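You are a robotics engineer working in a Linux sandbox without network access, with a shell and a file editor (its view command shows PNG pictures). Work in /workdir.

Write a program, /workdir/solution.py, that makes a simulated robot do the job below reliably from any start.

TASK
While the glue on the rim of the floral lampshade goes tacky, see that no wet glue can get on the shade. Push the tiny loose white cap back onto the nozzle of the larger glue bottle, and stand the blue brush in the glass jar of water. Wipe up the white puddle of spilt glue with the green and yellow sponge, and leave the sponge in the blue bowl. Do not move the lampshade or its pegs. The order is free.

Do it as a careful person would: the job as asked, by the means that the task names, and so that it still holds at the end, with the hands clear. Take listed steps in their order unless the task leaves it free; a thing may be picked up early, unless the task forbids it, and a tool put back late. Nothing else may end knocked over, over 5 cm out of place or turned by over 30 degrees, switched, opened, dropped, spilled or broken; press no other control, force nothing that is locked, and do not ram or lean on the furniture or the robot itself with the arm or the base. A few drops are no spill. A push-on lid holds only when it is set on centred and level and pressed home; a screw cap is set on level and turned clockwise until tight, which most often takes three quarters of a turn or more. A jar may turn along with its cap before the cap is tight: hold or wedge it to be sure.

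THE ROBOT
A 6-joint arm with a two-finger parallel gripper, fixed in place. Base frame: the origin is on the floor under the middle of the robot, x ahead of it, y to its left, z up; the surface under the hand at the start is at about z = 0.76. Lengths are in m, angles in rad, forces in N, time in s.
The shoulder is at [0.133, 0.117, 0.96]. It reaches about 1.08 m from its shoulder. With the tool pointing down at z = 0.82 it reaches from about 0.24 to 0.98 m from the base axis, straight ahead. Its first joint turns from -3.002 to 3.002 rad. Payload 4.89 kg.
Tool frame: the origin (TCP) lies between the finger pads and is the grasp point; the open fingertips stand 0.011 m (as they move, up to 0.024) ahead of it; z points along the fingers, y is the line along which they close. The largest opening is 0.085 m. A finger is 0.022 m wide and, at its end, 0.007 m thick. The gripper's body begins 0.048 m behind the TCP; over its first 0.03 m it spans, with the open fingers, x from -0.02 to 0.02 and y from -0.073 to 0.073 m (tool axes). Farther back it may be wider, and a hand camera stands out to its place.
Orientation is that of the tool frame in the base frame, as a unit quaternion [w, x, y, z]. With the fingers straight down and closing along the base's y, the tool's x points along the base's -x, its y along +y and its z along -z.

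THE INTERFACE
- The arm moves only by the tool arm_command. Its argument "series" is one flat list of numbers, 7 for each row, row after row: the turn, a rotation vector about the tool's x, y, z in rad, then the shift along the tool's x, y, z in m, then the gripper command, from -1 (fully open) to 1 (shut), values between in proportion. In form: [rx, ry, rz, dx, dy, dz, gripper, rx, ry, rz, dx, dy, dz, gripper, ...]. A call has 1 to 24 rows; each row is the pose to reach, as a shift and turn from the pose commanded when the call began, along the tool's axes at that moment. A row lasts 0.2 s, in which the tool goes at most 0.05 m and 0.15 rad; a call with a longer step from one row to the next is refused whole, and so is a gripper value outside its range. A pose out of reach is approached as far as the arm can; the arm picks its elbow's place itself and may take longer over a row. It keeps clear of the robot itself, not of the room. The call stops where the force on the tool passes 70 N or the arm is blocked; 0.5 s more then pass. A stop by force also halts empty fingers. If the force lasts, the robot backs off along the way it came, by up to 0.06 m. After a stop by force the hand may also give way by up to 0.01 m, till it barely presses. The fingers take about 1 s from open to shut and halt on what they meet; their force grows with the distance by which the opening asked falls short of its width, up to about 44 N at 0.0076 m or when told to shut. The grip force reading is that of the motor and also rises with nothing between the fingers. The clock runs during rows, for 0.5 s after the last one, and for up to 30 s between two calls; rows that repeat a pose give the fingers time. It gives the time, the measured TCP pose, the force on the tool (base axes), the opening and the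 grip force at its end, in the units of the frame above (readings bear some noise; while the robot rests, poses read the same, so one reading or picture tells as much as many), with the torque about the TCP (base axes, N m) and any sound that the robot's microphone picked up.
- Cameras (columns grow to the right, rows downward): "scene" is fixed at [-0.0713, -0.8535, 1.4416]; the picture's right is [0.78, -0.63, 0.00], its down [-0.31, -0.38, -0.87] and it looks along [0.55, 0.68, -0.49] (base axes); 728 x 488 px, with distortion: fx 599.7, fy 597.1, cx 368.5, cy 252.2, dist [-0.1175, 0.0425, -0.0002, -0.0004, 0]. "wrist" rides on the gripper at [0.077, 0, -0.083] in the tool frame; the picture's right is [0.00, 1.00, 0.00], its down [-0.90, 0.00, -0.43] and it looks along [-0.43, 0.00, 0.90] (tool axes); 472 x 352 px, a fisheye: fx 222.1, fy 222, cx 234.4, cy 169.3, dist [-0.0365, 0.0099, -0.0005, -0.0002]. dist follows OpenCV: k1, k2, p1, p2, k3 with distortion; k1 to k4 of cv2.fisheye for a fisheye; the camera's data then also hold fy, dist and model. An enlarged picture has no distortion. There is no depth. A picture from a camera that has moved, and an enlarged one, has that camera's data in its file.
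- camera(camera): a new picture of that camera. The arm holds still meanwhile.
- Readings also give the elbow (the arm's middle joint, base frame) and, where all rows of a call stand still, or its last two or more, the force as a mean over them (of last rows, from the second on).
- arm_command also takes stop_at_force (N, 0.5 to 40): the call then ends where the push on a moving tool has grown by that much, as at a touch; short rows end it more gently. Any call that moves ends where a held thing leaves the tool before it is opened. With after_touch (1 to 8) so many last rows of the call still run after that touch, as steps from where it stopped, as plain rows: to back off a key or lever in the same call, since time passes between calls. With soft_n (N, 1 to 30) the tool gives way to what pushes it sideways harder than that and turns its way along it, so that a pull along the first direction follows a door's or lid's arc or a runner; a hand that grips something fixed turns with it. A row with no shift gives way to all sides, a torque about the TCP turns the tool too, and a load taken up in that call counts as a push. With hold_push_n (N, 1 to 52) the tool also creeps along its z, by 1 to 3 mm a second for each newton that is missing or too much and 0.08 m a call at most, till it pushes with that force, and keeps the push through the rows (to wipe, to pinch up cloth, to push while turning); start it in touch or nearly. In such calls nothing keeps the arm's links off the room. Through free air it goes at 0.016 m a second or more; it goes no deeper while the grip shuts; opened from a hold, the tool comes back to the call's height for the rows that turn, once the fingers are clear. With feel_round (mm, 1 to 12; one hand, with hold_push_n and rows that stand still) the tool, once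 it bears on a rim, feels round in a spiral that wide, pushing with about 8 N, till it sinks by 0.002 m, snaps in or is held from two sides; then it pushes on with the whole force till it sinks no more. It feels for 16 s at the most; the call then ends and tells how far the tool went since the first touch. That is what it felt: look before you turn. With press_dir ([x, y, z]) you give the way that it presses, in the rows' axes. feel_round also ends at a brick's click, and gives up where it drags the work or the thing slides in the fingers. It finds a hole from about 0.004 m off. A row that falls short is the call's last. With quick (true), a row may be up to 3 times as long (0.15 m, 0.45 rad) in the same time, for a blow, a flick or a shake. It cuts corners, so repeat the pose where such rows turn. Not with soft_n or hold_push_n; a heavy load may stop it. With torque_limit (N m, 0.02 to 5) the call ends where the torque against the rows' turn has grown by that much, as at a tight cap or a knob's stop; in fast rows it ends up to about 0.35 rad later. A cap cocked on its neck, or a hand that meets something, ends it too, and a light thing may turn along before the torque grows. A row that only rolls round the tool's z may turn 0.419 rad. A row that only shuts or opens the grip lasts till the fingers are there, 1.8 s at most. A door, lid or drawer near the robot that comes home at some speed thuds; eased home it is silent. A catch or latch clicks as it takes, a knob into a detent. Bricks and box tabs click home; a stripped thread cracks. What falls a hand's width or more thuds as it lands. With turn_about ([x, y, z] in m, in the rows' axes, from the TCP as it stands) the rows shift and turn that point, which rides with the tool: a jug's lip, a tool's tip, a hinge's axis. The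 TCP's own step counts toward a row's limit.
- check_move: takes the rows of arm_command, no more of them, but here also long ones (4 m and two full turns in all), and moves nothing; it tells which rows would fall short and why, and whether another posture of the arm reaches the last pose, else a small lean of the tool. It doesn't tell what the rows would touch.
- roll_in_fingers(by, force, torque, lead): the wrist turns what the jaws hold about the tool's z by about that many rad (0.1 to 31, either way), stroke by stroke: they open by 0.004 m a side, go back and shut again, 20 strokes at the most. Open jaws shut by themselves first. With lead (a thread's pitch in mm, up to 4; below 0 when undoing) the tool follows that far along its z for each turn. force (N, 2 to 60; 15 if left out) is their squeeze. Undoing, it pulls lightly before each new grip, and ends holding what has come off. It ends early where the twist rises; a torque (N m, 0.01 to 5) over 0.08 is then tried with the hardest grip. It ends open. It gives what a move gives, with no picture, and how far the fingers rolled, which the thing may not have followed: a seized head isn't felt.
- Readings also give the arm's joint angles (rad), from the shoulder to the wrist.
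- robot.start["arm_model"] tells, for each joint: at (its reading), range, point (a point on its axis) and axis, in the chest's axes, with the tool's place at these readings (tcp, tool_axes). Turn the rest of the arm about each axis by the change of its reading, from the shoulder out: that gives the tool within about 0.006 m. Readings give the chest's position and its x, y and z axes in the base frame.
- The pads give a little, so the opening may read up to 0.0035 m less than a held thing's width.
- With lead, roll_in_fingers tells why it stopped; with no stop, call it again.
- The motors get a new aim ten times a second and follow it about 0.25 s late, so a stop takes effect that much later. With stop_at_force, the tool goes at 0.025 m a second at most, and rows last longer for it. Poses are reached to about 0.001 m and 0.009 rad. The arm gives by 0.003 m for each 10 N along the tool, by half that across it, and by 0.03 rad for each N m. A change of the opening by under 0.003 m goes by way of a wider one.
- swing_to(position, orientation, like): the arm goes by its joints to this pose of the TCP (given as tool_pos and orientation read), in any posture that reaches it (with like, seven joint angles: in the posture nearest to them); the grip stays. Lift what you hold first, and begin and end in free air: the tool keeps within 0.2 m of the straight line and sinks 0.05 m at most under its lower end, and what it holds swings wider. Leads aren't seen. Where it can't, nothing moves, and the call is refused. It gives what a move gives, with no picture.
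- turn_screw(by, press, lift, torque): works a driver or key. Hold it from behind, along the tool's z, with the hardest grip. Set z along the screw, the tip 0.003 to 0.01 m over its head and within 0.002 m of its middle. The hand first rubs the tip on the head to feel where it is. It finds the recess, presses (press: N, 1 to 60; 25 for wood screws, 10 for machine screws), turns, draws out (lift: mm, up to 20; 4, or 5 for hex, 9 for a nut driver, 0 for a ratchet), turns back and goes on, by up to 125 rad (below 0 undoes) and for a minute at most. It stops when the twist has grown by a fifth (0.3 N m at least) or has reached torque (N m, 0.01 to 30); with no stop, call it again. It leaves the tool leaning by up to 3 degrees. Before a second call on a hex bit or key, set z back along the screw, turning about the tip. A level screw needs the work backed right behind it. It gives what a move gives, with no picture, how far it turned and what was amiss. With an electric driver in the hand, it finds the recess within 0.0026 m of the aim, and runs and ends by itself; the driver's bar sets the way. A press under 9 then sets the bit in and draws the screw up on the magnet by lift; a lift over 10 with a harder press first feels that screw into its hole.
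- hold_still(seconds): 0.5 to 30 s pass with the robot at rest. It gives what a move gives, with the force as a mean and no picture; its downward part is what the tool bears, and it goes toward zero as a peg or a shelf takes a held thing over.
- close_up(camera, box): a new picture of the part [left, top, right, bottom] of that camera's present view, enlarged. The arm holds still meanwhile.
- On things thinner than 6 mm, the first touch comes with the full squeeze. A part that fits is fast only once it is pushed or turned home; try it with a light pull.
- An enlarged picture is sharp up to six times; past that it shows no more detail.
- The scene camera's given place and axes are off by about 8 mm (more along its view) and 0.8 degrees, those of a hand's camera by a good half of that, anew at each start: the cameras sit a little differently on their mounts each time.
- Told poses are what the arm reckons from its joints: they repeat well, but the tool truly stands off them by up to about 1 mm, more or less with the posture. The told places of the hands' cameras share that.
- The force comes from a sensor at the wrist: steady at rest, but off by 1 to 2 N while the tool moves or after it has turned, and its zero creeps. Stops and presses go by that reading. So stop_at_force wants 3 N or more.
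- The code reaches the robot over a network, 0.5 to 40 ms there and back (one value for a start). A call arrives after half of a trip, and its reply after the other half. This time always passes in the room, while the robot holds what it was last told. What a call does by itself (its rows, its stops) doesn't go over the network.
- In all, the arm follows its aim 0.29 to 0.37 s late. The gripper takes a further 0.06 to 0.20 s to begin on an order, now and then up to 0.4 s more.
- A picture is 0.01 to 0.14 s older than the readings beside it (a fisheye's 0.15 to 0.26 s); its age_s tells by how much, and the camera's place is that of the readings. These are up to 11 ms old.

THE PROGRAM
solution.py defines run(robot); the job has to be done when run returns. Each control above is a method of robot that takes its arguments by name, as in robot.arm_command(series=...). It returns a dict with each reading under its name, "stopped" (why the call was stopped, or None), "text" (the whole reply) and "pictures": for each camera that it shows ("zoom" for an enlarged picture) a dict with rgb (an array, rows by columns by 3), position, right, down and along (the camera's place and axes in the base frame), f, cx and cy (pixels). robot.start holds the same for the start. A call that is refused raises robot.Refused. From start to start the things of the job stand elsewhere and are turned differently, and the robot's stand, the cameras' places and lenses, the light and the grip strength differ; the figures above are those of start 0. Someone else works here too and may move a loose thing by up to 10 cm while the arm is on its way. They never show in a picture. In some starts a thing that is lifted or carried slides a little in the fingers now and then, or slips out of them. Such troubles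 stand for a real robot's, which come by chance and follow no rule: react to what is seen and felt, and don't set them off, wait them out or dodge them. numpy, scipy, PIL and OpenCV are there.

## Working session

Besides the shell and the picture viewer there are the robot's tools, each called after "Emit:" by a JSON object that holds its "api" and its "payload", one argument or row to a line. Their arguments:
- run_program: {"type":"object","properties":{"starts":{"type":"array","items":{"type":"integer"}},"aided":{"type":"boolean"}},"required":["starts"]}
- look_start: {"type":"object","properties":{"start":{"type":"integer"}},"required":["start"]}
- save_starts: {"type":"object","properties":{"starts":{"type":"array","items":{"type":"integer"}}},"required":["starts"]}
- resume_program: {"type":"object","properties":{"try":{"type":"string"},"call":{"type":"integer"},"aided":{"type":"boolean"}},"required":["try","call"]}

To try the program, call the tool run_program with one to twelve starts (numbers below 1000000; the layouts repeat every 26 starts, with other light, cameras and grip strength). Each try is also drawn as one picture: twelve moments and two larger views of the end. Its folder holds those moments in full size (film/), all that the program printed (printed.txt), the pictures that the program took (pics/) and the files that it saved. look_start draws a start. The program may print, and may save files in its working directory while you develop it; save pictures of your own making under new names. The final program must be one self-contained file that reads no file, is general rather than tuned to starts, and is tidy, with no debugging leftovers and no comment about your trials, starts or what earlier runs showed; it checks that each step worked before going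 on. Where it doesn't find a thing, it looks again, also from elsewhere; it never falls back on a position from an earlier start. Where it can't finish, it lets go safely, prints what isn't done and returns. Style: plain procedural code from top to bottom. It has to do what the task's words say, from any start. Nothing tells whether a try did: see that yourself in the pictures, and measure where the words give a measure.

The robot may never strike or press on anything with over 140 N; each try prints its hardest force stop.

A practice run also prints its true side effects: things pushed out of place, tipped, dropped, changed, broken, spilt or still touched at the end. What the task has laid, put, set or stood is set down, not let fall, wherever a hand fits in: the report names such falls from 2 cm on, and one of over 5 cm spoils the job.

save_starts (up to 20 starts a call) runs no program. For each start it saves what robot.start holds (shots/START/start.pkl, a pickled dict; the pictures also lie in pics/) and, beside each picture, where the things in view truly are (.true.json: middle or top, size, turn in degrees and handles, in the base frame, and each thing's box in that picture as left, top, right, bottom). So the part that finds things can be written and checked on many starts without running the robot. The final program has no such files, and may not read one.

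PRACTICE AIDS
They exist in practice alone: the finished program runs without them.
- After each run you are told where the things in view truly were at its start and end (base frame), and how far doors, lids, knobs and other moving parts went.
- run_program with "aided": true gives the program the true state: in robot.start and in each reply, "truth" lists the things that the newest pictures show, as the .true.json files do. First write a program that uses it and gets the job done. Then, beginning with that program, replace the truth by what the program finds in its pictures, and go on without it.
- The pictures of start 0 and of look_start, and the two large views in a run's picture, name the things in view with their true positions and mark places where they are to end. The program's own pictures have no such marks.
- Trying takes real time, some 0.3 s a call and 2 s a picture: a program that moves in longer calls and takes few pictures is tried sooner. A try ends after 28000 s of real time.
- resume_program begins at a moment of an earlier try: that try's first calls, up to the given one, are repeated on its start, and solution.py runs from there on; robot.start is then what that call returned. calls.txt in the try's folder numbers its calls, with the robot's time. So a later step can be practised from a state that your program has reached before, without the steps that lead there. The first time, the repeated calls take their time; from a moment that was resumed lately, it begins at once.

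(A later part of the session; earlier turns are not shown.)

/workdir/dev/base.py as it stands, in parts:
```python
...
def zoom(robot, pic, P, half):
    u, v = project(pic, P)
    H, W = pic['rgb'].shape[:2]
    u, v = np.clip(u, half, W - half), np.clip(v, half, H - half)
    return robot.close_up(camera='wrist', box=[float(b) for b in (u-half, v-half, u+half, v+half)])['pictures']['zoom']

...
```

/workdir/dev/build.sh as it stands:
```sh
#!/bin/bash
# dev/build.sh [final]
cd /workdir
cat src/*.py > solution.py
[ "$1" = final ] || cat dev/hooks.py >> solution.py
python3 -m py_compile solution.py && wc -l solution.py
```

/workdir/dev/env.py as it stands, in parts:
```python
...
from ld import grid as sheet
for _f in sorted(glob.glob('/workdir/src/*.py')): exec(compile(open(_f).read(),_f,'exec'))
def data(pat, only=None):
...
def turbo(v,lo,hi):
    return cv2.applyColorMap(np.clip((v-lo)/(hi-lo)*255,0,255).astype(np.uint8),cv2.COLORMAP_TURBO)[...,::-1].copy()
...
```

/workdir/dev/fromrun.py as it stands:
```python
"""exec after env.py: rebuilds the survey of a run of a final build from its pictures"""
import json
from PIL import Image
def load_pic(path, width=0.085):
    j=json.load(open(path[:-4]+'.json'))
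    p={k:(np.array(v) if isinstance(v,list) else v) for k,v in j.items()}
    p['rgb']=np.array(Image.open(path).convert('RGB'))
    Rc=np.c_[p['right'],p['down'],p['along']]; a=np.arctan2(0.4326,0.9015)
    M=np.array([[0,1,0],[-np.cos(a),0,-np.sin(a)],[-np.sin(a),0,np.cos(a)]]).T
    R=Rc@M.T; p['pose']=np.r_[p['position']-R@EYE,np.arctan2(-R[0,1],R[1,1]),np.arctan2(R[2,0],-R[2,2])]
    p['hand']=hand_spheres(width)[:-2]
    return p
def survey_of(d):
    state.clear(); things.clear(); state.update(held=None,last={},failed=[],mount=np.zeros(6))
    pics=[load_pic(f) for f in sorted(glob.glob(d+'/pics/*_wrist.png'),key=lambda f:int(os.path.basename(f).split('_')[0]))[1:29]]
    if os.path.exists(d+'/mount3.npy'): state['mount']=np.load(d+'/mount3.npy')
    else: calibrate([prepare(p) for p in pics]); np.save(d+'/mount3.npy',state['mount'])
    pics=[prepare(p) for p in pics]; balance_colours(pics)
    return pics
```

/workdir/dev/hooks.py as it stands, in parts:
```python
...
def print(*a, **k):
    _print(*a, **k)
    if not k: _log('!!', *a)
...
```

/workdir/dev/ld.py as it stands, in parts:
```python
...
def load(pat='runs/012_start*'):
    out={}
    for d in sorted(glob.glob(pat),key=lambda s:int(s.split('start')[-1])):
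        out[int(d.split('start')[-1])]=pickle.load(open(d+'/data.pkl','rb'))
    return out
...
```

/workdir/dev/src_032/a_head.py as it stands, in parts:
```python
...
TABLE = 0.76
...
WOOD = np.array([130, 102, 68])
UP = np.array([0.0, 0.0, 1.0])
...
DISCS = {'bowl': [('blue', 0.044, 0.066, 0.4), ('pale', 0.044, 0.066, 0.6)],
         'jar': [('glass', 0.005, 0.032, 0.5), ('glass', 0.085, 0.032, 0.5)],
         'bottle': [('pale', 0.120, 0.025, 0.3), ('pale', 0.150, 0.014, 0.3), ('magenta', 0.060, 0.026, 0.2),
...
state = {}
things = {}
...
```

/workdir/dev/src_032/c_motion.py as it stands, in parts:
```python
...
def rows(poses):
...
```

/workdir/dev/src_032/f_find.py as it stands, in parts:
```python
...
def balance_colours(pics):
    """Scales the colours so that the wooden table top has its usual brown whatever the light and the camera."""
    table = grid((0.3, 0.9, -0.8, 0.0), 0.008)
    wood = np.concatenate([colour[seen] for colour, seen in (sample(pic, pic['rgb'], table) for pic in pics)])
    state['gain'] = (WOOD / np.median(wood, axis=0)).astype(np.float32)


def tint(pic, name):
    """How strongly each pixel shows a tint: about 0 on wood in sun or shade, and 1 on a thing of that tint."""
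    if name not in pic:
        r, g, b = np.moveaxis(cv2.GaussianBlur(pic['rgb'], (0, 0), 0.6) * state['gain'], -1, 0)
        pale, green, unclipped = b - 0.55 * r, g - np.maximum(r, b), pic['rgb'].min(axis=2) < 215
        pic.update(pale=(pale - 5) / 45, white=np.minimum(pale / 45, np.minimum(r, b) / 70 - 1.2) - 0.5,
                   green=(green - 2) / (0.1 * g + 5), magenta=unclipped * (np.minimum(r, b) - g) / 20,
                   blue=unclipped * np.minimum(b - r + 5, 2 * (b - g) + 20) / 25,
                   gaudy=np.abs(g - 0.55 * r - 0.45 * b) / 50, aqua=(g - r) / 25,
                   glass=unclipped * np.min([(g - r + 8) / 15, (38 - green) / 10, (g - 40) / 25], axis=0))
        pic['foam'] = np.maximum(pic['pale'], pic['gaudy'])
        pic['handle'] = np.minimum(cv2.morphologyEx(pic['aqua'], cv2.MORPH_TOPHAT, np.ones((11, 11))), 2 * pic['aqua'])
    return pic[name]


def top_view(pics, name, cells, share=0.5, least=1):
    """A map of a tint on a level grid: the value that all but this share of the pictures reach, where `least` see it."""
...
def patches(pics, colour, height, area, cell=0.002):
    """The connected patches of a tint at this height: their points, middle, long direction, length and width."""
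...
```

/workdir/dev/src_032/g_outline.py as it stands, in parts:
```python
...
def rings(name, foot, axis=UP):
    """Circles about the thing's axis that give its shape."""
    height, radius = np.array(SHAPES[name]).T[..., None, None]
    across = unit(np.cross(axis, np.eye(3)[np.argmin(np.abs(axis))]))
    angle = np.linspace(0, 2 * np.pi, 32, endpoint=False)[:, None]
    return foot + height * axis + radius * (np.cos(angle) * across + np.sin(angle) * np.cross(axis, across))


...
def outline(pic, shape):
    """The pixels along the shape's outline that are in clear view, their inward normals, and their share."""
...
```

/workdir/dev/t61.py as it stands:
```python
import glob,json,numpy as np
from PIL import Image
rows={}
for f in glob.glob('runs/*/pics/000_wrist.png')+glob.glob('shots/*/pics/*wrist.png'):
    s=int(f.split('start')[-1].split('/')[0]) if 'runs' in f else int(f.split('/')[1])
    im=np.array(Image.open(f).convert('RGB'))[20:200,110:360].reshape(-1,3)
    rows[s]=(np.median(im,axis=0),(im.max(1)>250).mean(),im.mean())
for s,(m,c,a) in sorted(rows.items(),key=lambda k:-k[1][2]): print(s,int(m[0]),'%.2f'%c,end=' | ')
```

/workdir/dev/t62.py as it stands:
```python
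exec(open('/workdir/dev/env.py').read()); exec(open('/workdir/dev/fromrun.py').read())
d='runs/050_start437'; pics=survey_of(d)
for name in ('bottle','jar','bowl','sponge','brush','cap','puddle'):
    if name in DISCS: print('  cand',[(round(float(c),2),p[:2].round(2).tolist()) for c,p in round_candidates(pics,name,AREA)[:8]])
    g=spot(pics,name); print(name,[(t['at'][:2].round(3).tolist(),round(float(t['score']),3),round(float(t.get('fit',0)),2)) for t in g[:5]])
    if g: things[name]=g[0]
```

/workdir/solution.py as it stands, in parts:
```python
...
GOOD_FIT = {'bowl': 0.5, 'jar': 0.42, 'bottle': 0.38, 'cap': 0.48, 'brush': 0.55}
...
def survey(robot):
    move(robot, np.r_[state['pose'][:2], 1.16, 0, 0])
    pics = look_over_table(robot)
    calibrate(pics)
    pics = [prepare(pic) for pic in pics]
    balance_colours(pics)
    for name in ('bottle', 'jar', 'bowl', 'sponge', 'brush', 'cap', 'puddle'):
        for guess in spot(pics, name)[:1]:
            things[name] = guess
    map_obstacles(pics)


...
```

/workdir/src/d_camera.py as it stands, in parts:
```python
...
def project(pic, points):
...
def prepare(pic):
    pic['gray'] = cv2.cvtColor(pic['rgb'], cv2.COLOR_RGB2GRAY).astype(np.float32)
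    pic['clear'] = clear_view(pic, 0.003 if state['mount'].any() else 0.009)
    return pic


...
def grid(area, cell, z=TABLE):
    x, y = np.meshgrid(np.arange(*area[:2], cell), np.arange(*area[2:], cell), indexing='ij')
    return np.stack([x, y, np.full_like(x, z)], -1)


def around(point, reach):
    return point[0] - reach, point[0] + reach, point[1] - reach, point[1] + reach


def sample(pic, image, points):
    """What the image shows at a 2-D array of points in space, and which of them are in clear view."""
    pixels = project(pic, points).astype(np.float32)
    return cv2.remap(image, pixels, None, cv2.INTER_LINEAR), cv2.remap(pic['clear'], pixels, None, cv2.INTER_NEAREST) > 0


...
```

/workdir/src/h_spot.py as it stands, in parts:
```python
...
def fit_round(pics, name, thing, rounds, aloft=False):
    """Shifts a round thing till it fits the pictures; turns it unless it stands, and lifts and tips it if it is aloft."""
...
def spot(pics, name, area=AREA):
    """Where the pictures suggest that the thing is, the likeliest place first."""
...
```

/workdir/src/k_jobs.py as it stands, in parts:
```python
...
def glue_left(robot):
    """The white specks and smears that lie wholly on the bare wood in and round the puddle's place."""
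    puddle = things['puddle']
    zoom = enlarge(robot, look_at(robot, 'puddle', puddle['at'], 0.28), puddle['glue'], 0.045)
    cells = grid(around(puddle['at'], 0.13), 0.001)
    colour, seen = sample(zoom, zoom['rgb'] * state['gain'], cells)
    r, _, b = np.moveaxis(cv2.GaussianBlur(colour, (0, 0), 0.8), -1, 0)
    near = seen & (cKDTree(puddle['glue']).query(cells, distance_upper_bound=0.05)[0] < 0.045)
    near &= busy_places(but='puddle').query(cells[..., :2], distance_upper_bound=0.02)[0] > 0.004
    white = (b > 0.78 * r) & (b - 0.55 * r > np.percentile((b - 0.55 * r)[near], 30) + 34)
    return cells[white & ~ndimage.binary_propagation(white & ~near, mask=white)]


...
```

```bash
cd /workdir; python3 dev/t61.py | tr '|' '\n' | awk '$1>=1000 || NR<4 {printf "%s:%s ",$1,$2}'; echo; cat > dev/t63.py <<'E'
exec(open('/workdir/dev/env.py').read()); exec(open('/workdir/dev/fromrun.py').read())
ims=[]
for d,j in (('runs/050_start437',(0.51,-0.27)),('runs/050_start435',(0.51,-0.27))):
    pics=survey_of(d); print(state['gain'])
    row=[]
    for h in (0.005,0.085):
        cells=grid(around(j,0.1),0.001,TABLE+h)
        col=np.nanmedian([np.where(s[...,None],c,np.nan) for c,s in (sample(p,p['rgb'].astype(np.float32),cells) for p in pics)],axis=0)
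        print(col[100,100],col[85,100],col[115,100],col[100,85],col[100,115],col[20,100])
        row+=[np.nan_to_num(col).astype(np.uint8)[:200,:200],turbo(top_view(pics,'glass',cells,0.35),0,1)[:200,:200],turbo(top_view(pics,'aqua',cells,0.35),0,1)[:200,:200]]
    ims.append(np.hstack(row))
    foot=np.r_[j,TABLE]
    views=[pic for pic in pics if outline(pic, rings('jar', foot))[2] > 0.7]
    views=sorted(views,key=lambda pic: np.linalg.norm(pic['position'] - foot))[:8]
    print(fit_round(views[::2],'jar',{'at':foot,'axis':UP},2))
    row=[]
    for v in views[:6]:
        c=project(v,foot+0.04*UP); row.append(cv2.resize(cv2.getRectSubPix(v['rgb'],(80,80),tuple(map(float,c))),(200,200),interpolation=cv2.INTER_CUBIC))
    ims.append(np.hstack(row))
Image.fromarray(np.vstack(ims)).save('/tmp/a.png')
E
python3 dev/t63.py 2>&1 | grep -v -i "warn\|nanmedian"
```

```text
437:250 12:162 1003:141 1007:174 1016:129 1018:167 1017:151 1015:120 1004:143 1002:145 1014:120 1011:119 1000:150 1019:141 1012:117 1009:142 1006:143 1010:131 1008:120 1005:132 1001:107 1013:123 
[0.5349794 0.5049505 0.4857143]
[197.93555 232.77148 198.13672] [231.68164 251.30078 223.02344] [228.7876  251.72949 222.50098] [220.47852 248.72168 221.05176] [180.2041  230.04346 182.45996] [138.75684 103.68945  75.83203]
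[251.83252 254.05127 246.8169 ] [209.52979 227.09033 196.31836] [250.33545 252.48438 236.72168] [173.46387 194.6001  165.3252 ] [253.60742 254.57617 253.59375] [150.65039  117.979004  81.726074]
{'at': array([ 0.51100738, -0.27057311,  0.76      ]), 'axis': array([0., 0., 1.]), 'fit': np.float64(0.6064816283952219)}
[0.9489051 0.9444444 0.9315069]
[109.56494 130.97119 112.14307] [131.58203 142.95508 123.60742] [136.16602 150.65234 129.48047] [123.200195 141.20117  122.32617 ] [103.30664 126.625   102.23633] [72.35156  53.833496 37.57129 ]
[144.95312 151.30469 132.32812] [111.3208  126.59375 108.99707] [142.18164 148.16406 122.44336] [ 91.484375 102.28711   86.21973 ] [185.51562 193.55078 177.0586 ] [76.0293   54.945312 41.015625]
{'at': array([ 0.50984254, -0.26916264,  0.76      ]), 'axis': array([0., 0., 1.]), 'fit': np.float64(0.7289925588554329)}
```

View /tmp/a.png

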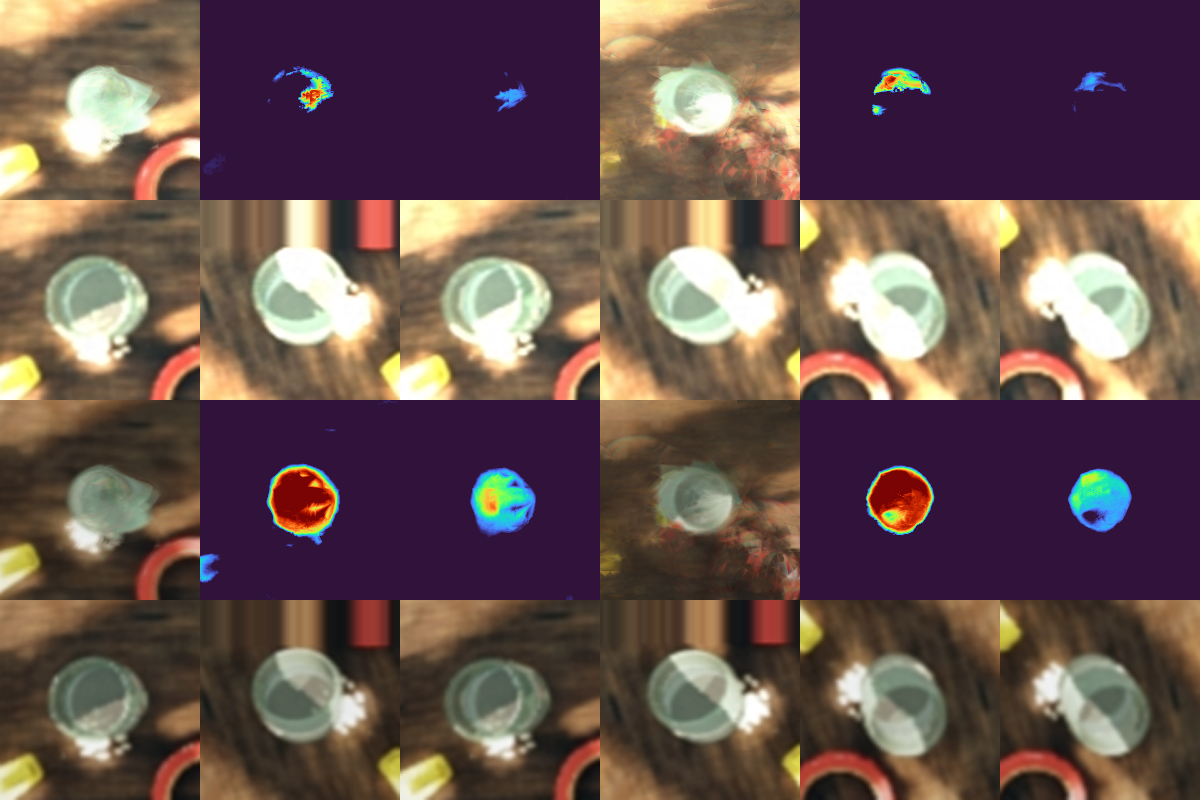

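```bash
cd /workdir && cp -r src dev/src_047 && cat dev/edit.py | head -20 && python3 - <<'E'
import glob
def sub(a,b):
    hits=[f for f in glob.glob('src/*.py') if a in open(f).read()]
    assert len(hits)==1 and open(hits[0]).read().count(a)==1,(a,hits)
    t=open(hits[0]).read(); open(hits[0],'w').write(t.replace(a,b))
sub("""        pale, green, unclipped = b - 0.55 * r, g - np.maximum(r, b), pic['rgb'].min(axis=2) < 215
""","""        pale, green, darkest = b - 0.55 * r, g - np.maximum(r, b), pic['rgb'].min(axis=2).astype(np.float32)
        unclipped = darkest < np.clip(160 / state['gain'][1], 215, 245)
""")
sub("""        pic['foam'] =""","""        pic['white'] = np.maximum(pic['white'], (darkest - 220) / 30)  # in a bright picture, white is burnt out
        pic['foam'] =""")
E
cat > dev/t64.py <<'E'
# survey benchmark: python3 t64.py part factors
import sys
exec(open('/workdir/dev/env.py').read()); exec(open('/workdir/dev/fromrun.py').read())
new={k:v for k,v in globals().items()}
runs=sorted(glob.glob('runs/04[789]_start4*')+glob.glob('runs/050_start4*'))[::-1][int(sys.argv[1])::2]
NAMES=('bottle','jar','bowl','sponge','brush','cap','puddle')
def find(pics):
    things.clear(); out={}
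    for n in NAMES:
        g=spot(pics,n); out[n]=[(t['at'],t['score'],t.get('fit')) for t in g[:5]]
        if g: things[n]=g[0]
    return out
for d in runs:
    pics=survey_of(d); raw=[p['rgb'] for p in pics]; red=130/state['gain'][0]
    keep=('position','right','down','along','f','cx','cy','fy','dist','model','pose','hand')
    for f in sys.argv[2:]:
        if f=='1': ps=pics
        elif d.endswith('437'): continue
        else:
            k=float(f)/red; rng=np.random.default_rng(0)
            ps=[prepare(dict({q:p[q] for q in keep},rgb=np.clip(r*k+rng.normal(0,2 if k<1 else 0,r.shape),0,255).astype(np.uint8))) for p,r in zip(pics,raw)]
        balance_colours(ps); t=time.time(); o=find(ps)
        pickle.dump(o,open(f'{d}/found_{f}.pkl','wb'))
        ref=pickle.load(open(f'{d}/found_1.pkl','rb')); msg=[]
        for n in NAMES:
            if f=='1':
                msg.append('%s %s'%(n[:3],'NONE' if not o[n] else '%.2f,%.2f'%tuple(o[n][0][0][:2])+('' if o[n][0][2] is None else ' f%.2f'%o[n][0][2])))
            elif ref[n]:
                rank=[i for i,g in enumerate(o[n]) if np.linalg.norm((g[0]-ref[n][0][0])[:2])<0.015]
                if rank[:1]!=[0]: msg.append('%s rank %s of %d'%(n,rank[:1],len(o[n]))+(' topfit %.2f'%o[n][0][2] if o[n] and o[n][0][2] else ''))
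        print(d[-3:],f,'; '.join(msg) or 'ok',flush=True)
E
export OMP_NUM_THREADS=1 OPENBLAS_NUM_THREADS=1; python3 dev/t60.py 2>&1 | grep -v -i "warn\|nanmed"; python3 dev/t62.py | grep -v cand | cut -c1-200; (timeout 540 python3 dev/t64.py 0 1 240 > /tmp/b0.txt 2>&1 & timeout 540 python3 dev/t64.py 1 1 240 > /tmp/b1.txt 2>&1; wait); cat /tmp/b0.txt /tmp/b1.txt | sort
```

```text
def sub(path, old, new, count=1):
    s=open(path).read(); assert old in s, (path, old[:60]); open(path,'w').write(s.replace(old,new,count))
def between(path, start, end, new):
    s=open(path).read(); i=s.index(start); j=s.index(end,i+1) if end else len(s); open(path,'w').write(s[:i]+new+s[j:])
[ 0.0003 -0.0007  0.0073  0.0138 -0.005  -0.0066] [0.5349794 0.5049505 0.4857143]
[0.142 0.214 0.76 ] area 0.0020 L 0.070 W 0.046 round 0.41 flat 0.93 bare 0.55
[ 0.194 -0.714  0.76 ] area 0.0018 L 0.102 W 0.029 round 0.29 flat 0.03 bare 0.40
[ 0.293 -0.726  0.76 ] area 0.0053 L 0.119 W 0.071 round 0.26 flat 0.53 bare 0.46
[ 0.527 -0.284  0.76 ] area 0.0013 L 0.072 W 0.038 round 0.36 flat 0.47 bare 0.66
[ 0.547 -0.606  0.76 ] area 0.0069 L 0.110 W 0.084 round 0.24 flat 0.93 bare 0.69
[0.556 0.19  0.76 ] area 0.0041 L 0.087 W 0.058 round 0.21 flat 0.87 bare 1.00
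[0.587 0.    0.76 ] area 0.0240 L 0.208 W 0.122 round 0.05 flat 0.95 bare 1.00
[ 0.571 -0.943  0.76 ] area 0.0011 L 0.072 W 0.022 round 0.26 flat 0.50 bare 0.77
[ 0.572 -0.151  0.76 ] area 0.0009 L 0.061 W 0.023 round 0.29 flat 0.49 bare 0.91
[ 0.575 -0.784  0.76 ] area 0.0011 L 0.074 W 0.018 round 0.20 flat 0.52 bare 0.83
[ 0.588 -0.38   0.76 ] area 0.0013 L 0.051 W 0.038 round 0.24 flat 0.61 bare 0.79
[ 0.647 -0.843  0.76 ] area 0.0015 L 0.068 W 0.036 round 0.27 flat 0.36 bare 0.68
[ 0.912 -0.764  0.76 ] area 0.0574 L 0.292 W 0.290 round 0.14 flat 0.46 bare 0.42
[ 0.763 -0.445  0.76 ] area 0.0041 L 0.093 W 0.049 round 0.10 flat 0.87 bare 1.00
[ 0.989 -0.366  0.76 ] area 0.0440 L 0.420 W 0.194 round 0.37 flat 0.31 bare 0.35
[ 0.918 -1.022  0.76 ] area 0.0018 L 0.076 W 0.036 round 0.35 flat 0.86 bare 0.78
[ 0.923 -0.962  0.76 ] area 0.0013 L 0.055 W 0.041 round 0.34 flat 0.73 bare 0.86
bottle [([0.706, -0.336], 0.118, 0.57), ([0.554, -0.081], 0.024, 0.31), ([0.544, 0.184], 0.005, 0.13), ([0.19, 0.032], 0.004, 0.14), ([0.86, -0.764], 0.001, 0.05)]
jar [([0.975, -0.546], 0.038, 0.32), ([0.348, -0.735], 0.032, 0.31), ([0.212, 0.112], 0.032, 0.3), ([0.582, 0.206], 0.013, 0.2), ([0.191, 0.27], 0.01, 0.18)]
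bowl [([0.321, -0.731], 0.203, 0.6), ([0.567, 0.011], 0.035, 0.32), ([0.783, -1.076], 0.031, 0.32), ([0.573, -0.044], 0.025, 0.28), ([0.52, -0.595], 0.012, 0.24)]
sponge [([0.521, -0.479], -0.011, 0.0)]
brush [([0.209, -0.174], 1.61, 0.0), ([0.279, -0.384], 1.003, 0.0)]
cap [([0.65, -0.452], 0.152, 0.59), ([0.587, -0.139], 0.099, 0.57), ([0.214, -0.184], 0.087, 0.52), ([0.58, -0.754], 0.077, 0.5), ([0.562, -0.163], 0.042, 0.38)]
puddle [([0.547, -0.606], 0.002, 0.0), ([0.556, 0.19], 0.001, 0.0)]
417 1 bot 0.85,-0.17 f0.67; jar 0.73,-0.28 f0.73; bow 0.42,-0.51 f0.94; spo 0.57,-0.48; bru 0.38,-0.08; cap 0.70,-0.45 f0.75; pud 0.60,-0.60
417 240 jar rank [] of 5 topfit 0.41; puddle rank [] of 1
418 1 bot 0.77,-0.40 f0.60; jar 0.59,-0.31 f0.76; bow 0.44,-0.69 f0.94; spo 0.62,-0.53; bru 0.53,-0.15; cap 0.75,-0.50 f0.78; pud 0.65,-0.65
418 240 puddle rank [] of 1
419 1 bot 0.79,-0.34 f0.60; jar 0.54,-0.28 f0.78; bow 0.39,-0.63 f0.94; spo 0.57,-0.48; bru 0.32,-0.32; cap 0.70,-0.45 f0.75; pud 0.60,-0.60
419 240 puddle rank [] of 1
420 1 bot 0.75,-0.56 f0.78; jar 0.53,-0.33 f0.80; bow 0.45,-0.84 f0.91; spo 0.57,-0.53; bru 0.46,-0.09; cap 0.70,-0.50 f0.73; pud 0.60,-0.66
420 240 puddle rank [] of 1
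421 1 bot 0.89,-0.11 f0.73; jar 0.59,-0.21 f0.75; bow 0.49,-0.59 f0.94; spo 0.62,-0.43; bru 0.44,-0.38; cap 0.75,-0.40 f0.81; pud 0.65,-0.56
421 240 ok
422 1 bot 0.82,-0.23 f0.75; jar 0.49,-0.26 f0.76; bow 0.36,-0.54 f0.92; spo 0.52,-0.53; bru 0.37,-0.17; cap 0.65,-0.50 f0.68; pud 0.55,-0.65
422 240 jar rank [] of 5 topfit 0.36; sponge rank [] of 0; puddle rank [] of 1
423 1 bot 0.77,-0.37 f0.77; jar 0.54,-0.22 f0.82; bow 0.37,-0.62 f0.94; spo 0.57,-0.48; bru 0.40,-0.24; cap 0.70,-0.45 f0.76; pud 0.60,-0.60
423 240 puddle rank [] of 1
424 1 bot 0.91,-0.19 f0.73; jar 0.60,-0.24 f0.77; bow 0.41,-0.46 f0.94; spo 0.62,-0.48; bru 0.43,-0.27; cap 0.75,-0.45 f0.76; pud 0.65,-0.61
424 240 ok
425 1 bot 0.75,-0.22 f0.76; jar 0.56,-0.27 f0.74; bow 0.35,-0.61 f0.92; spo 0.57,-0.48; bru 0.25,-0.34; cap 0.70,-0.45 f0.75; pud 0.60,-0.60
425 240 puddle rank [] of 1
426 1 bot 0.70,-0.55 f0.81; jar 0.55,-0.28 f0.80; bow 0.34,-0.77 f0.91; spo 0.57,-0.53; bru 0.26,-0.17; cap 0.70,-0.50 f0.83; pud 0.60,-0.65
426 240 puddle rank [] of 1
427 1 bot 0.67,-0.33 f0.82; jar 0.56,-0.32 f0.74; bow 0.44,-0.77 f0.93; spo 0.54,-0.55; bru 0.28,-0.51; cap 0.70,-0.50 f0.74; pud 0.60,-0.65
427 240 jar rank [] of 5 topfit 0.43; sponge rank [] of 0; puddle rank [] of 1
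428 1 bot 0.76,-0.31 f0.62; jar 0.54,-0.34 f0.80; bow 0.39,-0.75 f0.92; spo 0.71,-0.56; bru 0.33,-0.42; cap 0.70,-0.45 f0.83; pud 0.60,-0.60
428 240 sponge rank [] of 0
429 1 bot 0.75,-0.24 f0.67; jar 0.56,-0.27 f0.70; bow 0.46,-0.75 f0.92; spo 0.57,-0.48; bru 0.34,-0.14; cap 0.70,-0.45 f0.74; pud 0.60,-0.60
429 240 puddle rank [] of 1
430 1 bot 0.74,-0.34 f0.76; jar 0.56,-0.27 f0.75; bow 0.35,-0.64 f0.91; spo 0.56,-0.49; bru 0.41,-0.43; cap 0.70,-0.45 f0.72; pud 0.59,-0.60
430 240 sponge rank [] of 0; puddle rank [] of 1
431 1 bot 0.77,-0.42 f0.66; jar 0.56,-0.32 f0.70; bow 0.37,-0.56 f0.93; spo 0.57,-0.53; bru 0.29,-0.24; cap 0.70,-0.50 f0.70; pud 0.60,-0.65
431 240 jar rank [] of 5 topfit 0.41; puddle rank [] of 1
432 1 bot 0.71,-0.53 f0.74; jar 0.56,-0.27 f0.76; bow 0.36,-0.60 f0.93; spo 0.57,-0.48; bru 0.45,-0.33; cap 0.70,-0.45 f0.86; pud 0.60,-0.60
432 240 puddle rank [] of 1
433 1 bot 0.81,-0.48 f0.67; jar 0.59,-0.21 f0.75; bow 0.42,-0.74 f0.92; spo 0.62,-0.43; bru 0.37,-0.11; cap 0.75,-0.40 f0.82; pud 0.65,-0.55
433 240 ok
434 1 bot 0.72,-0.33 f0.86; jar 0.56,-0.27 f0.72; bow 0.39,-0.63 f0.93; spo 0.57,-0.48; bru 0.43,-0.27; cap 0.70,-0.45 f0.71; pud 0.59,-0.60
434 240 jar rank [] of 5 topfit 0.43; sponge rank [] of 0; cap rank [2] of 5 topfit 0.54; puddle rank [] of 1
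435 1 bot 0.72,-0.34 f0.68; jar 0.51,-0.27 f0.73; bow 0.30,-0.78 f0.83; spo 0.52,-0.48; bru 0.35,-0.12; cap 0.65,-0.45 f0.70; pud 0.55,-0.60
435 240 ok
436 1 bot 0.75,-0.36 f0.66; jar 0.56,-0.27 f0.73; bow 0.45,-0.48 f0.95; spo 0.55,-0.72; bru 0.50,-0.39; cap 0.70,-0.45 f0.76; pud 0.60,-0.60
436 240 jar rank [] of 5 topfit 0.41; sponge rank [] of 0
437 1 bot 0.71,-0.34 f0.57; jar 0.97,-0.55 f0.32; bow 0.32,-0.73 f0.60; spo 0.52,-0.48; bru 0.21,-0.17; cap 0.65,-0.45 f0.59; pud 0.55,-0.61
```

```bash
cd /workdir && cp dev/src_047/*.py src/ && cat > dev/sub.py <<'E'
import glob
def sub(a,b):
    hits=[f for f in glob.glob('/workdir/src/*.py') if a in open(f).read()]
    assert len(hits)==1 and open(hits[0]).read().count(a)==1,(a,hits)
    t=open(hits[0]).read(); open(hits[0],'w').write(t.replace(a,b))
E
python3 - <<'E'
exec(open('dev/sub.py').read())
sub('''def tint(pic, name):''','''def colours(pic):
    """The picture in balanced colours. Where it is burnt out, sunlit wood is made brown again and white made bright."""
    rgb, burnt = pic['rgb'] * state['gain'], pic['rgb'] > 245
    wood = burnt & burnt[..., :1] & ~burnt[..., 2:] & (rgb[..., 2:] < 125)
    least = wood * rgb[..., 2:] * WOOD / WOOD[2] + 175 * burnt.all(axis=2, keepdims=True)
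    return np.maximum(rgb, least).astype(np.float32)


def tint(pic, name):''')
sub("""cv2.GaussianBlur(pic['rgb'], (0, 0), 0.6) * state['gain'], -1, 0)
        pale, green, unclipped = b - 0.55 * r, g - np.maximum(r, b), pic['rgb'].min(axis=2) < 215
""","""cv2.GaussianBlur(colours(pic), (0, 0), 0.6), -1, 0)
        pale, green = b - 0.55 * r, g - np.maximum(r, b)
        unclipped = pic['rgb'].min(axis=2) < np.clip(160 / state['gain'][1], 215, 245)
""")
sub("""'jar': [('glass', 0.005, 0.032, 0.5), ('glass', 0.085, 0.032, 0.5)],""",
"""'jar': [('glass', 0.005, 0.032, 0.35), ('glass', 0.085, 0.032, 0.35), ('pale', 0.005, 0.032, 0.15),
                 ('pale', 0.085, 0.032, 0.25)],""")
sub("sample(zoom, zoom['rgb'] * state['gain'], cells)","sample(zoom, colours(zoom), cells)")
E
sed -i "s/pickle.dump(o,open(f'{d}\/found_{f}.pkl','wb'))/pickle.dump(o,open(f'{d}\/found_{f}.pkl','wb')) if f!='1' or not os.path.exists(f'{d}\/found_1.pkl') else None/" dev/t64.py
export OMP_NUM_THREADS=1 OPENBLAS_NUM_THREADS=1; python3 dev/t60.py 2>&1 | grep -v -i "warn\|nanmed" | awk '/area 0.00[2-9]/'; python3 dev/t62.py | grep -v cand | cut -c1-200; (timeout 400 python3 dev/t64.py 0 240 > /tmp/b0.txt 2>&1 & timeout 400 python3 dev/t64.py 1 240 > /tmp/b1.txt 2>&1; wait); cat /tmp/b0.txt /tmp/b1.txt | sort
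```

```text
[ 0.297 -0.723  0.76 ] area 0.0046 L 0.107 W 0.062 round 0.25 flat 0.43 bare 0.45
[ 0.547 -0.606  0.76 ] area 0.0062 L 0.107 W 0.079 round 0.25 flat 0.73 bare 0.99
[0.556 0.191 0.76 ] area 0.0033 L 0.080 W 0.051 round 0.21 flat 0.70 bare 1.00
[ 0.762 -0.445  0.76 ] area 0.0035 L 0.091 W 0.044 round 0.10 flat 0.67 bare 1.00
bottle [([0.706, -0.336], 0.191, 0.64), ([0.758, -0.704], 0.026, 0.29), ([0.547, 0.185], 0.008, 0.17), ([0.337, -0.696], 0.008, 0.15), ([0.825, -0.3], 0.007, 0.15)]
jar [([0.51, -0.271], 0.093, 0.54), ([0.348, -0.736], 0.056, 0.38), ([0.565, 0.239], 0.012, 0.19), ([0.981, 0.143], 0.01, 0.18), ([0.189, -1.033], 0.009, 0.19)]
bowl [([0.321, -0.731], 0.399, 0.78), ([0.57, 0.008], 0.043, 0.35), ([0.574, -0.058], 0.043, 0.34), ([0.781, -1.071], 0.04, 0.37), ([1.06, -0.864], 0.019, 0.26)]
sponge [([0.521, -0.479], -0.011, 0.0)]
brush [([0.209, -0.171], 1.506, 0.0)]
cap [([0.65, -0.452], 0.299, 0.76), ([0.331, -1.048], 0.167, 0.49), ([0.212, -0.182], 0.154, 0.63), ([0.57, -0.796], 0.109, 0.55), ([0.573, -0.145], 0.056, 0.39)]
puddle [([0.547, -0.606], 0.001, 0.0), ([0.556, 0.191], 0.0, 0.0)]
                    ~~~~^^^^^^^^^^^^^^^^^^^^^^^^^
                    ~~~~^^^^^^^^^^^^^^^^^^^^^^^^^
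    ref=pickle.load(open(f'{d}/found_1.pkl','rb')); msg=[]
    ref=pickle.load(open(f'{d}/found_1.pkl','rb')); msg=[]
  File "/workdir/dev/t64.py", line 24, in <module>
  File "/workdir/dev/t64.py", line 24, in <module>
417 240 ok
418 240 ok
419 240 sponge rank [] of 0
420 240 ok
421 240 ok
422 240 sponge rank [] of 0
423 240 ok
424 240 ok
425 240 ok
426 240 ok
427 240 sponge rank [] of 0
428 240 sponge rank [] of 0
429 240 ok
430 240 sponge rank [] of 0
431 240 jar rank [] of 5 topfit 0.29
432 240 ok
433 240 ok
434 240 sponge rank [] of 0; puddle rank [] of 1
435 240 ok
436 240 sponge rank [] of 0
FileNotFoundError: [Errno 2] No such file or directory: 'runs/047_start415/found_1.pkl'
FileNotFoundError: [Errno 2] No such file or directory: 'runs/047_start416/found_1.pkl'
Traceback (most recent call last):
Traceback (most recent call last):
```

```bash
cd /workdir && cat > dev/t65.py <<'E'
exec(open('/workdir/dev/env.py').read()); exec(open('/workdir/dev/fromrun.py').read())
keep=('position','right','down','along','f','cx','cy','fy','dist','model','pose','hand'); rows=[]
for s,n in ((419,'sponge'),(427,'sponge'),(430,'sponge'),(436,'sponge'),(434,'puddle'),(431,'jar')):
    d=glob.glob(f'runs/0[45]?_start{s}')[0]; pics=survey_of(d); k=240/(130/state['gain'][0])
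    ps=[prepare(dict({q:p[q] for q in keep},rgb=np.clip(p['rgb']*k,0,255).astype(np.uint8))) for p in pics]; balance_colours(ps)
    at=pickle.load(open(d+'/found_1.pkl','rb'))[n][0][0]; h={'sponge':0.032,'puddle':0,'jar':0.085}[n]
    cells=grid(around(at,0.1),0.001,TABLE+h)[:200,:200]
    col=np.nanmedian([np.where(v[...,None],c,np.nan) for c,v in (sample(p,p['rgb'].astype(np.float32),cells) for p in ps)],axis=0)
    t={'sponge':'green','puddle':'white','jar':'glass'}[n]
    print(s,state['gain'].round(2),col[100,100],col[85,85],col[115,115],[(round(p['length'],3),round(p['width'],3),round(p['area']/p['length']/p['width'],2)) for p in patches(ps,t,h,around(at,0.1)) if p['area']>0.001])
    rows.append(np.vstack([np.nan_to_num(col).astype(np.uint8),turbo(top_view(ps,t,cells),0,1),turbo(top_view(ps,'pale',cells),0,1)]))
Image.fromarray(np.hstack(rows)).save('/tmp/a.png')
E
python3 dev/t65.py 2>&1 | grep -v -i "warn\|nanmed"
```

```text
419 [0.55 0.54 0.54] [ 97.13916 202.5586  113.41699] [237.01953 255.      207.14062] [ 80.68115 175.58984 101.35742] [(0.098, 0.07, 0.75)]
427 [0.55 0.54 0.53] [249.60645 255.      231.46777] [254.7461  255.      233.63867] [213.60645 255.      198.92871] [(0.108, 0.053, 0.35)]
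430 [0.55 0.54 0.53] [201.40625 255.      186.70605] [243.5625  255.      216.18945] [ 92.12402 183.32227 106.26367] [(0.099, 0.065, 0.72)]
436 [0.55 0.53 0.53] [255.      255.      240.99023] [255.      255.      242.07812] [255.      255.      241.46875] []
434 [0.55 0.49 0.46] [255. 255. 255.] [255. 255. 255.] [255. 255. 255.] [(0.138, 0.082, 0.63)]
431 [0.55 0.54 0.51] [242.36084 243.96045 221.16553] [165.66113 184.71582 161.51953] [255. 255. 255.] [(0.059, 0.04, 0.6)]
```

View /tmp/a.png

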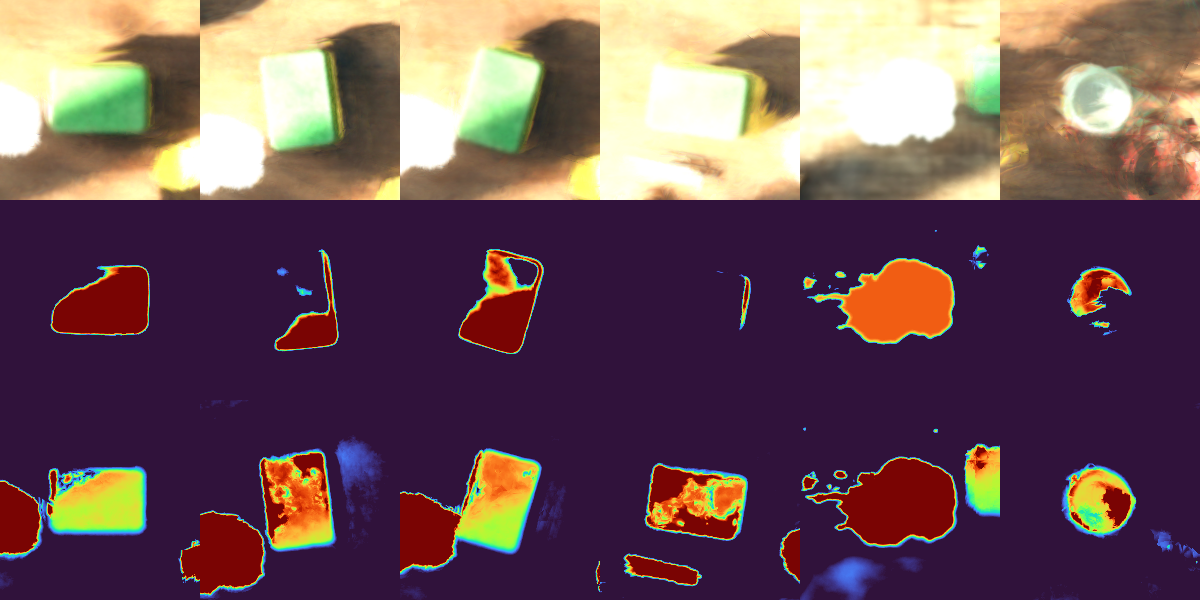

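```bash
cd /workdir && python3 - <<'E'
exec(open('dev/sub.py').read())
sub("+ 175 * burnt.all","+ 190 * burnt.all")
sub("""        for guess in spot(pics, name)[:1]:
            things[name] = guess
    map_obstacles""","""        for guess in spot(pics, name)[:1]:
            if guess.get('fit', 1) > GOOD_FIT.get(name, 0) + 0.05:  # a doubtful thing is searched for when it is needed
                things[name] = guess
    map_obstacles""")
t=open('dev/t64.py').read()
t=t.replace("if f=='1':\n                msg.append","if f=='1' and (d.endswith('437') or d[-3:]<'417'):\n                msg.append")
t=t.replace("        print(d[-3:],f,","        msg.append('fits '+' '.join('%.2f'%o[n][0][2] for n in NAMES if o[n] and o[n][0][2])+' jar2 %.1f'%(o['jar'][0][1]/o['jar'][1][1]))\n        print(d[-3:],f,")
open('dev/t64.py','w').write(t)
E
dev/build.sh final; diff dev/final_047.py solution.py
export OMP_NUM_THREADS=1 OPENBLAS_NUM_THREADS=1; nohup python3 dev/t64.py 0 1 195 65 > /tmp/b0.txt 2>&1 &
cd /workdir; export OMP_NUM_THREADS=1 OPENBLAS_NUM_THREADS=1; nohup python3 dev/t64.py 1 1 195 65 > /tmp/b1.txt 2>&1 &
sleep 1
```

```text
1366 solution.py
41c41,42
<          'jar': [('glass', 0.005, 0.032, 0.5), ('glass', 0.085, 0.032, 0.5)],
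---
>          'jar': [('glass', 0.005, 0.032, 0.35), ('glass', 0.085, 0.032, 0.35), ('pale', 0.005, 0.032, 0.15),
>                  ('pale', 0.085, 0.032, 0.25)],
415a417,424
> def colours(pic):
>     """The picture in balanced colours. Where it is burnt out, sunlit wood is made brown again and white made bright."""
>     rgb, burnt = pic['rgb'] * state['gain'], pic['rgb'] > 245
>     wood = burnt & burnt[..., :1] & ~burnt[..., 2:] & (rgb[..., 2:] < 125)
>     least = wood * rgb[..., 2:] * WOOD / WOOD[2] + 190 * burnt.all(axis=2, keepdims=True)
>     return np.maximum(rgb, least).astype(np.float32)
> 
> 
419,420c428,430
<         r, g, b = np.moveaxis(cv2.GaussianBlur(pic['rgb'], (0, 0), 0.6) * state['gain'], -1, 0)
<         pale, green, unclipped = b - 0.55 * r, g - np.maximum(r, b), pic['rgb'].min(axis=2) < 215
---
>         r, g, b = np.moveaxis(cv2.GaussianBlur(colours(pic), (0, 0), 0.6), -1, 0)
>         pale, green = b - 0.55 * r, g - np.maximum(r, b)
>         unclipped = pic['rgb'].min(axis=2) < np.clip(160 / state['gain'][1], 215, 245)
1044c1054
<     colour, seen = sample(zoom, zoom['rgb'] * state['gain'], cells)
---
>     colour, seen = sample(zoom, colours(zoom), cells)
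1296c1306,1307
<             things[name] = guess
---
>             if guess.get('fit', 1) > GOOD_FIT.get(name, 0) + 0.05:  # a doubtful thing is searched for when it is needed
>                 things[name] = guess
```

Emit:
{"api": "run_program", "payload": {
  "starts": [437]
}}

```text
start 437: the program ran to its end; ended at 1289 s after 654 calls; force stops 0; side effects: none; picture: runs/052_start437/film.png
truly, at the start (base frame, m): glue nozzle middle [0.706, -0.335, 0.919], turned -68.0 degrees; glue brush middle [0.236, -0.259, 0.764], turned 108.0 degrees; brush jar middle [0.51, -0.27, 0.805], turned -90.0 degrees; sponge middle [0.52, -0.48, 0.776]; water bowl middle [0.32, -0.73, 0.783], turned -111.0 degrees
truly, at the end (base frame, m): glue nozzle middle [0.707, -0.333, 0.919], turned -68.0 degrees; glue brush middle [0.509, -0.269, 0.858], turned -75.0 degrees; brush jar middle [0.51, -0.27, 0.805], turned -90.0 degrees; sponge middle [0.321, -0.731, 0.79]; water bowl middle [0.32, -0.73, 0.783], turned -111.0 degrees; nozzle cap middle [0.707, -0.333, 0.934], turned -123.0 degrees; large glue bottle middle [0.707, -0.333, 0.834], turned -68.0 degrees; tucking tool middle [0.586, -0.382, 0.765], turned -65.0 degrees; kit box lid middle [0.872, -0.389, 0.914], turned to 0.0 degrees (shut 0.0, open 170.0); double-sided tape roll middle [0.6, -0.18, 0.766], turned -90.0 degrees; lampshade kit box middle [0.887, -0.371, 0.914], turned -52.0 degrees; clothes peg middle [0.707, -0.639, 0.91], turned 17.0 degrees; peg lever middle [0.712, -0.644, 0.907], turned to 7.3 degrees (shut 0.0, open 15.0)
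truly, parts that move: kit box lid turns from 0 (shut) to 170 (open) degrees: 0 at the start, 0 to 0 on the way, 0 at the end; peg lever turns from 0 (shut) to 15 (open) degrees: 7.3 at the start, 7.3 to 7.3 on the way, 7.3 at the end; peg lever turns from 0 (shut) to 15 (open) degrees: 7.3 at the start, 7.3 to 7.3 on the way, 7.3 at the end; peg lever turns from 0 (shut) to 15 (open) degrees: 7.3 at the start, 7.3 to 7.3 on the way, 7.3 at the end; peg lever turns from 0 (shut) to 15 (open) degrees: 7.3 at the start, 7.3 to 7.3 on the way, 7.3 at the end; peg lever turns from 0 (shut) to 15 (open) degrees: -0 at the start, -0 to -0 on the way, -0 at the end; lamp switch turns from -11 (shut) to 11 (open) degrees: -11 at the start, -11 to -11 on the way, -11 at the end; peg lever turns from 0 (shut) to 15 (open) degrees: -0 at the start, -0 to -0 on the way, -0 at the end
Setback: the sponge is not where it was
Setback: there is still glue on the table
Setback: there is still glue on the table
Setback: there is still glue on the table
Setback: there is still glue on the table
Setback: there is still glue on the table
Setback: there is still glue on the table
Setback: there is still glue on the table
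Not done: wiping up the puddle
```

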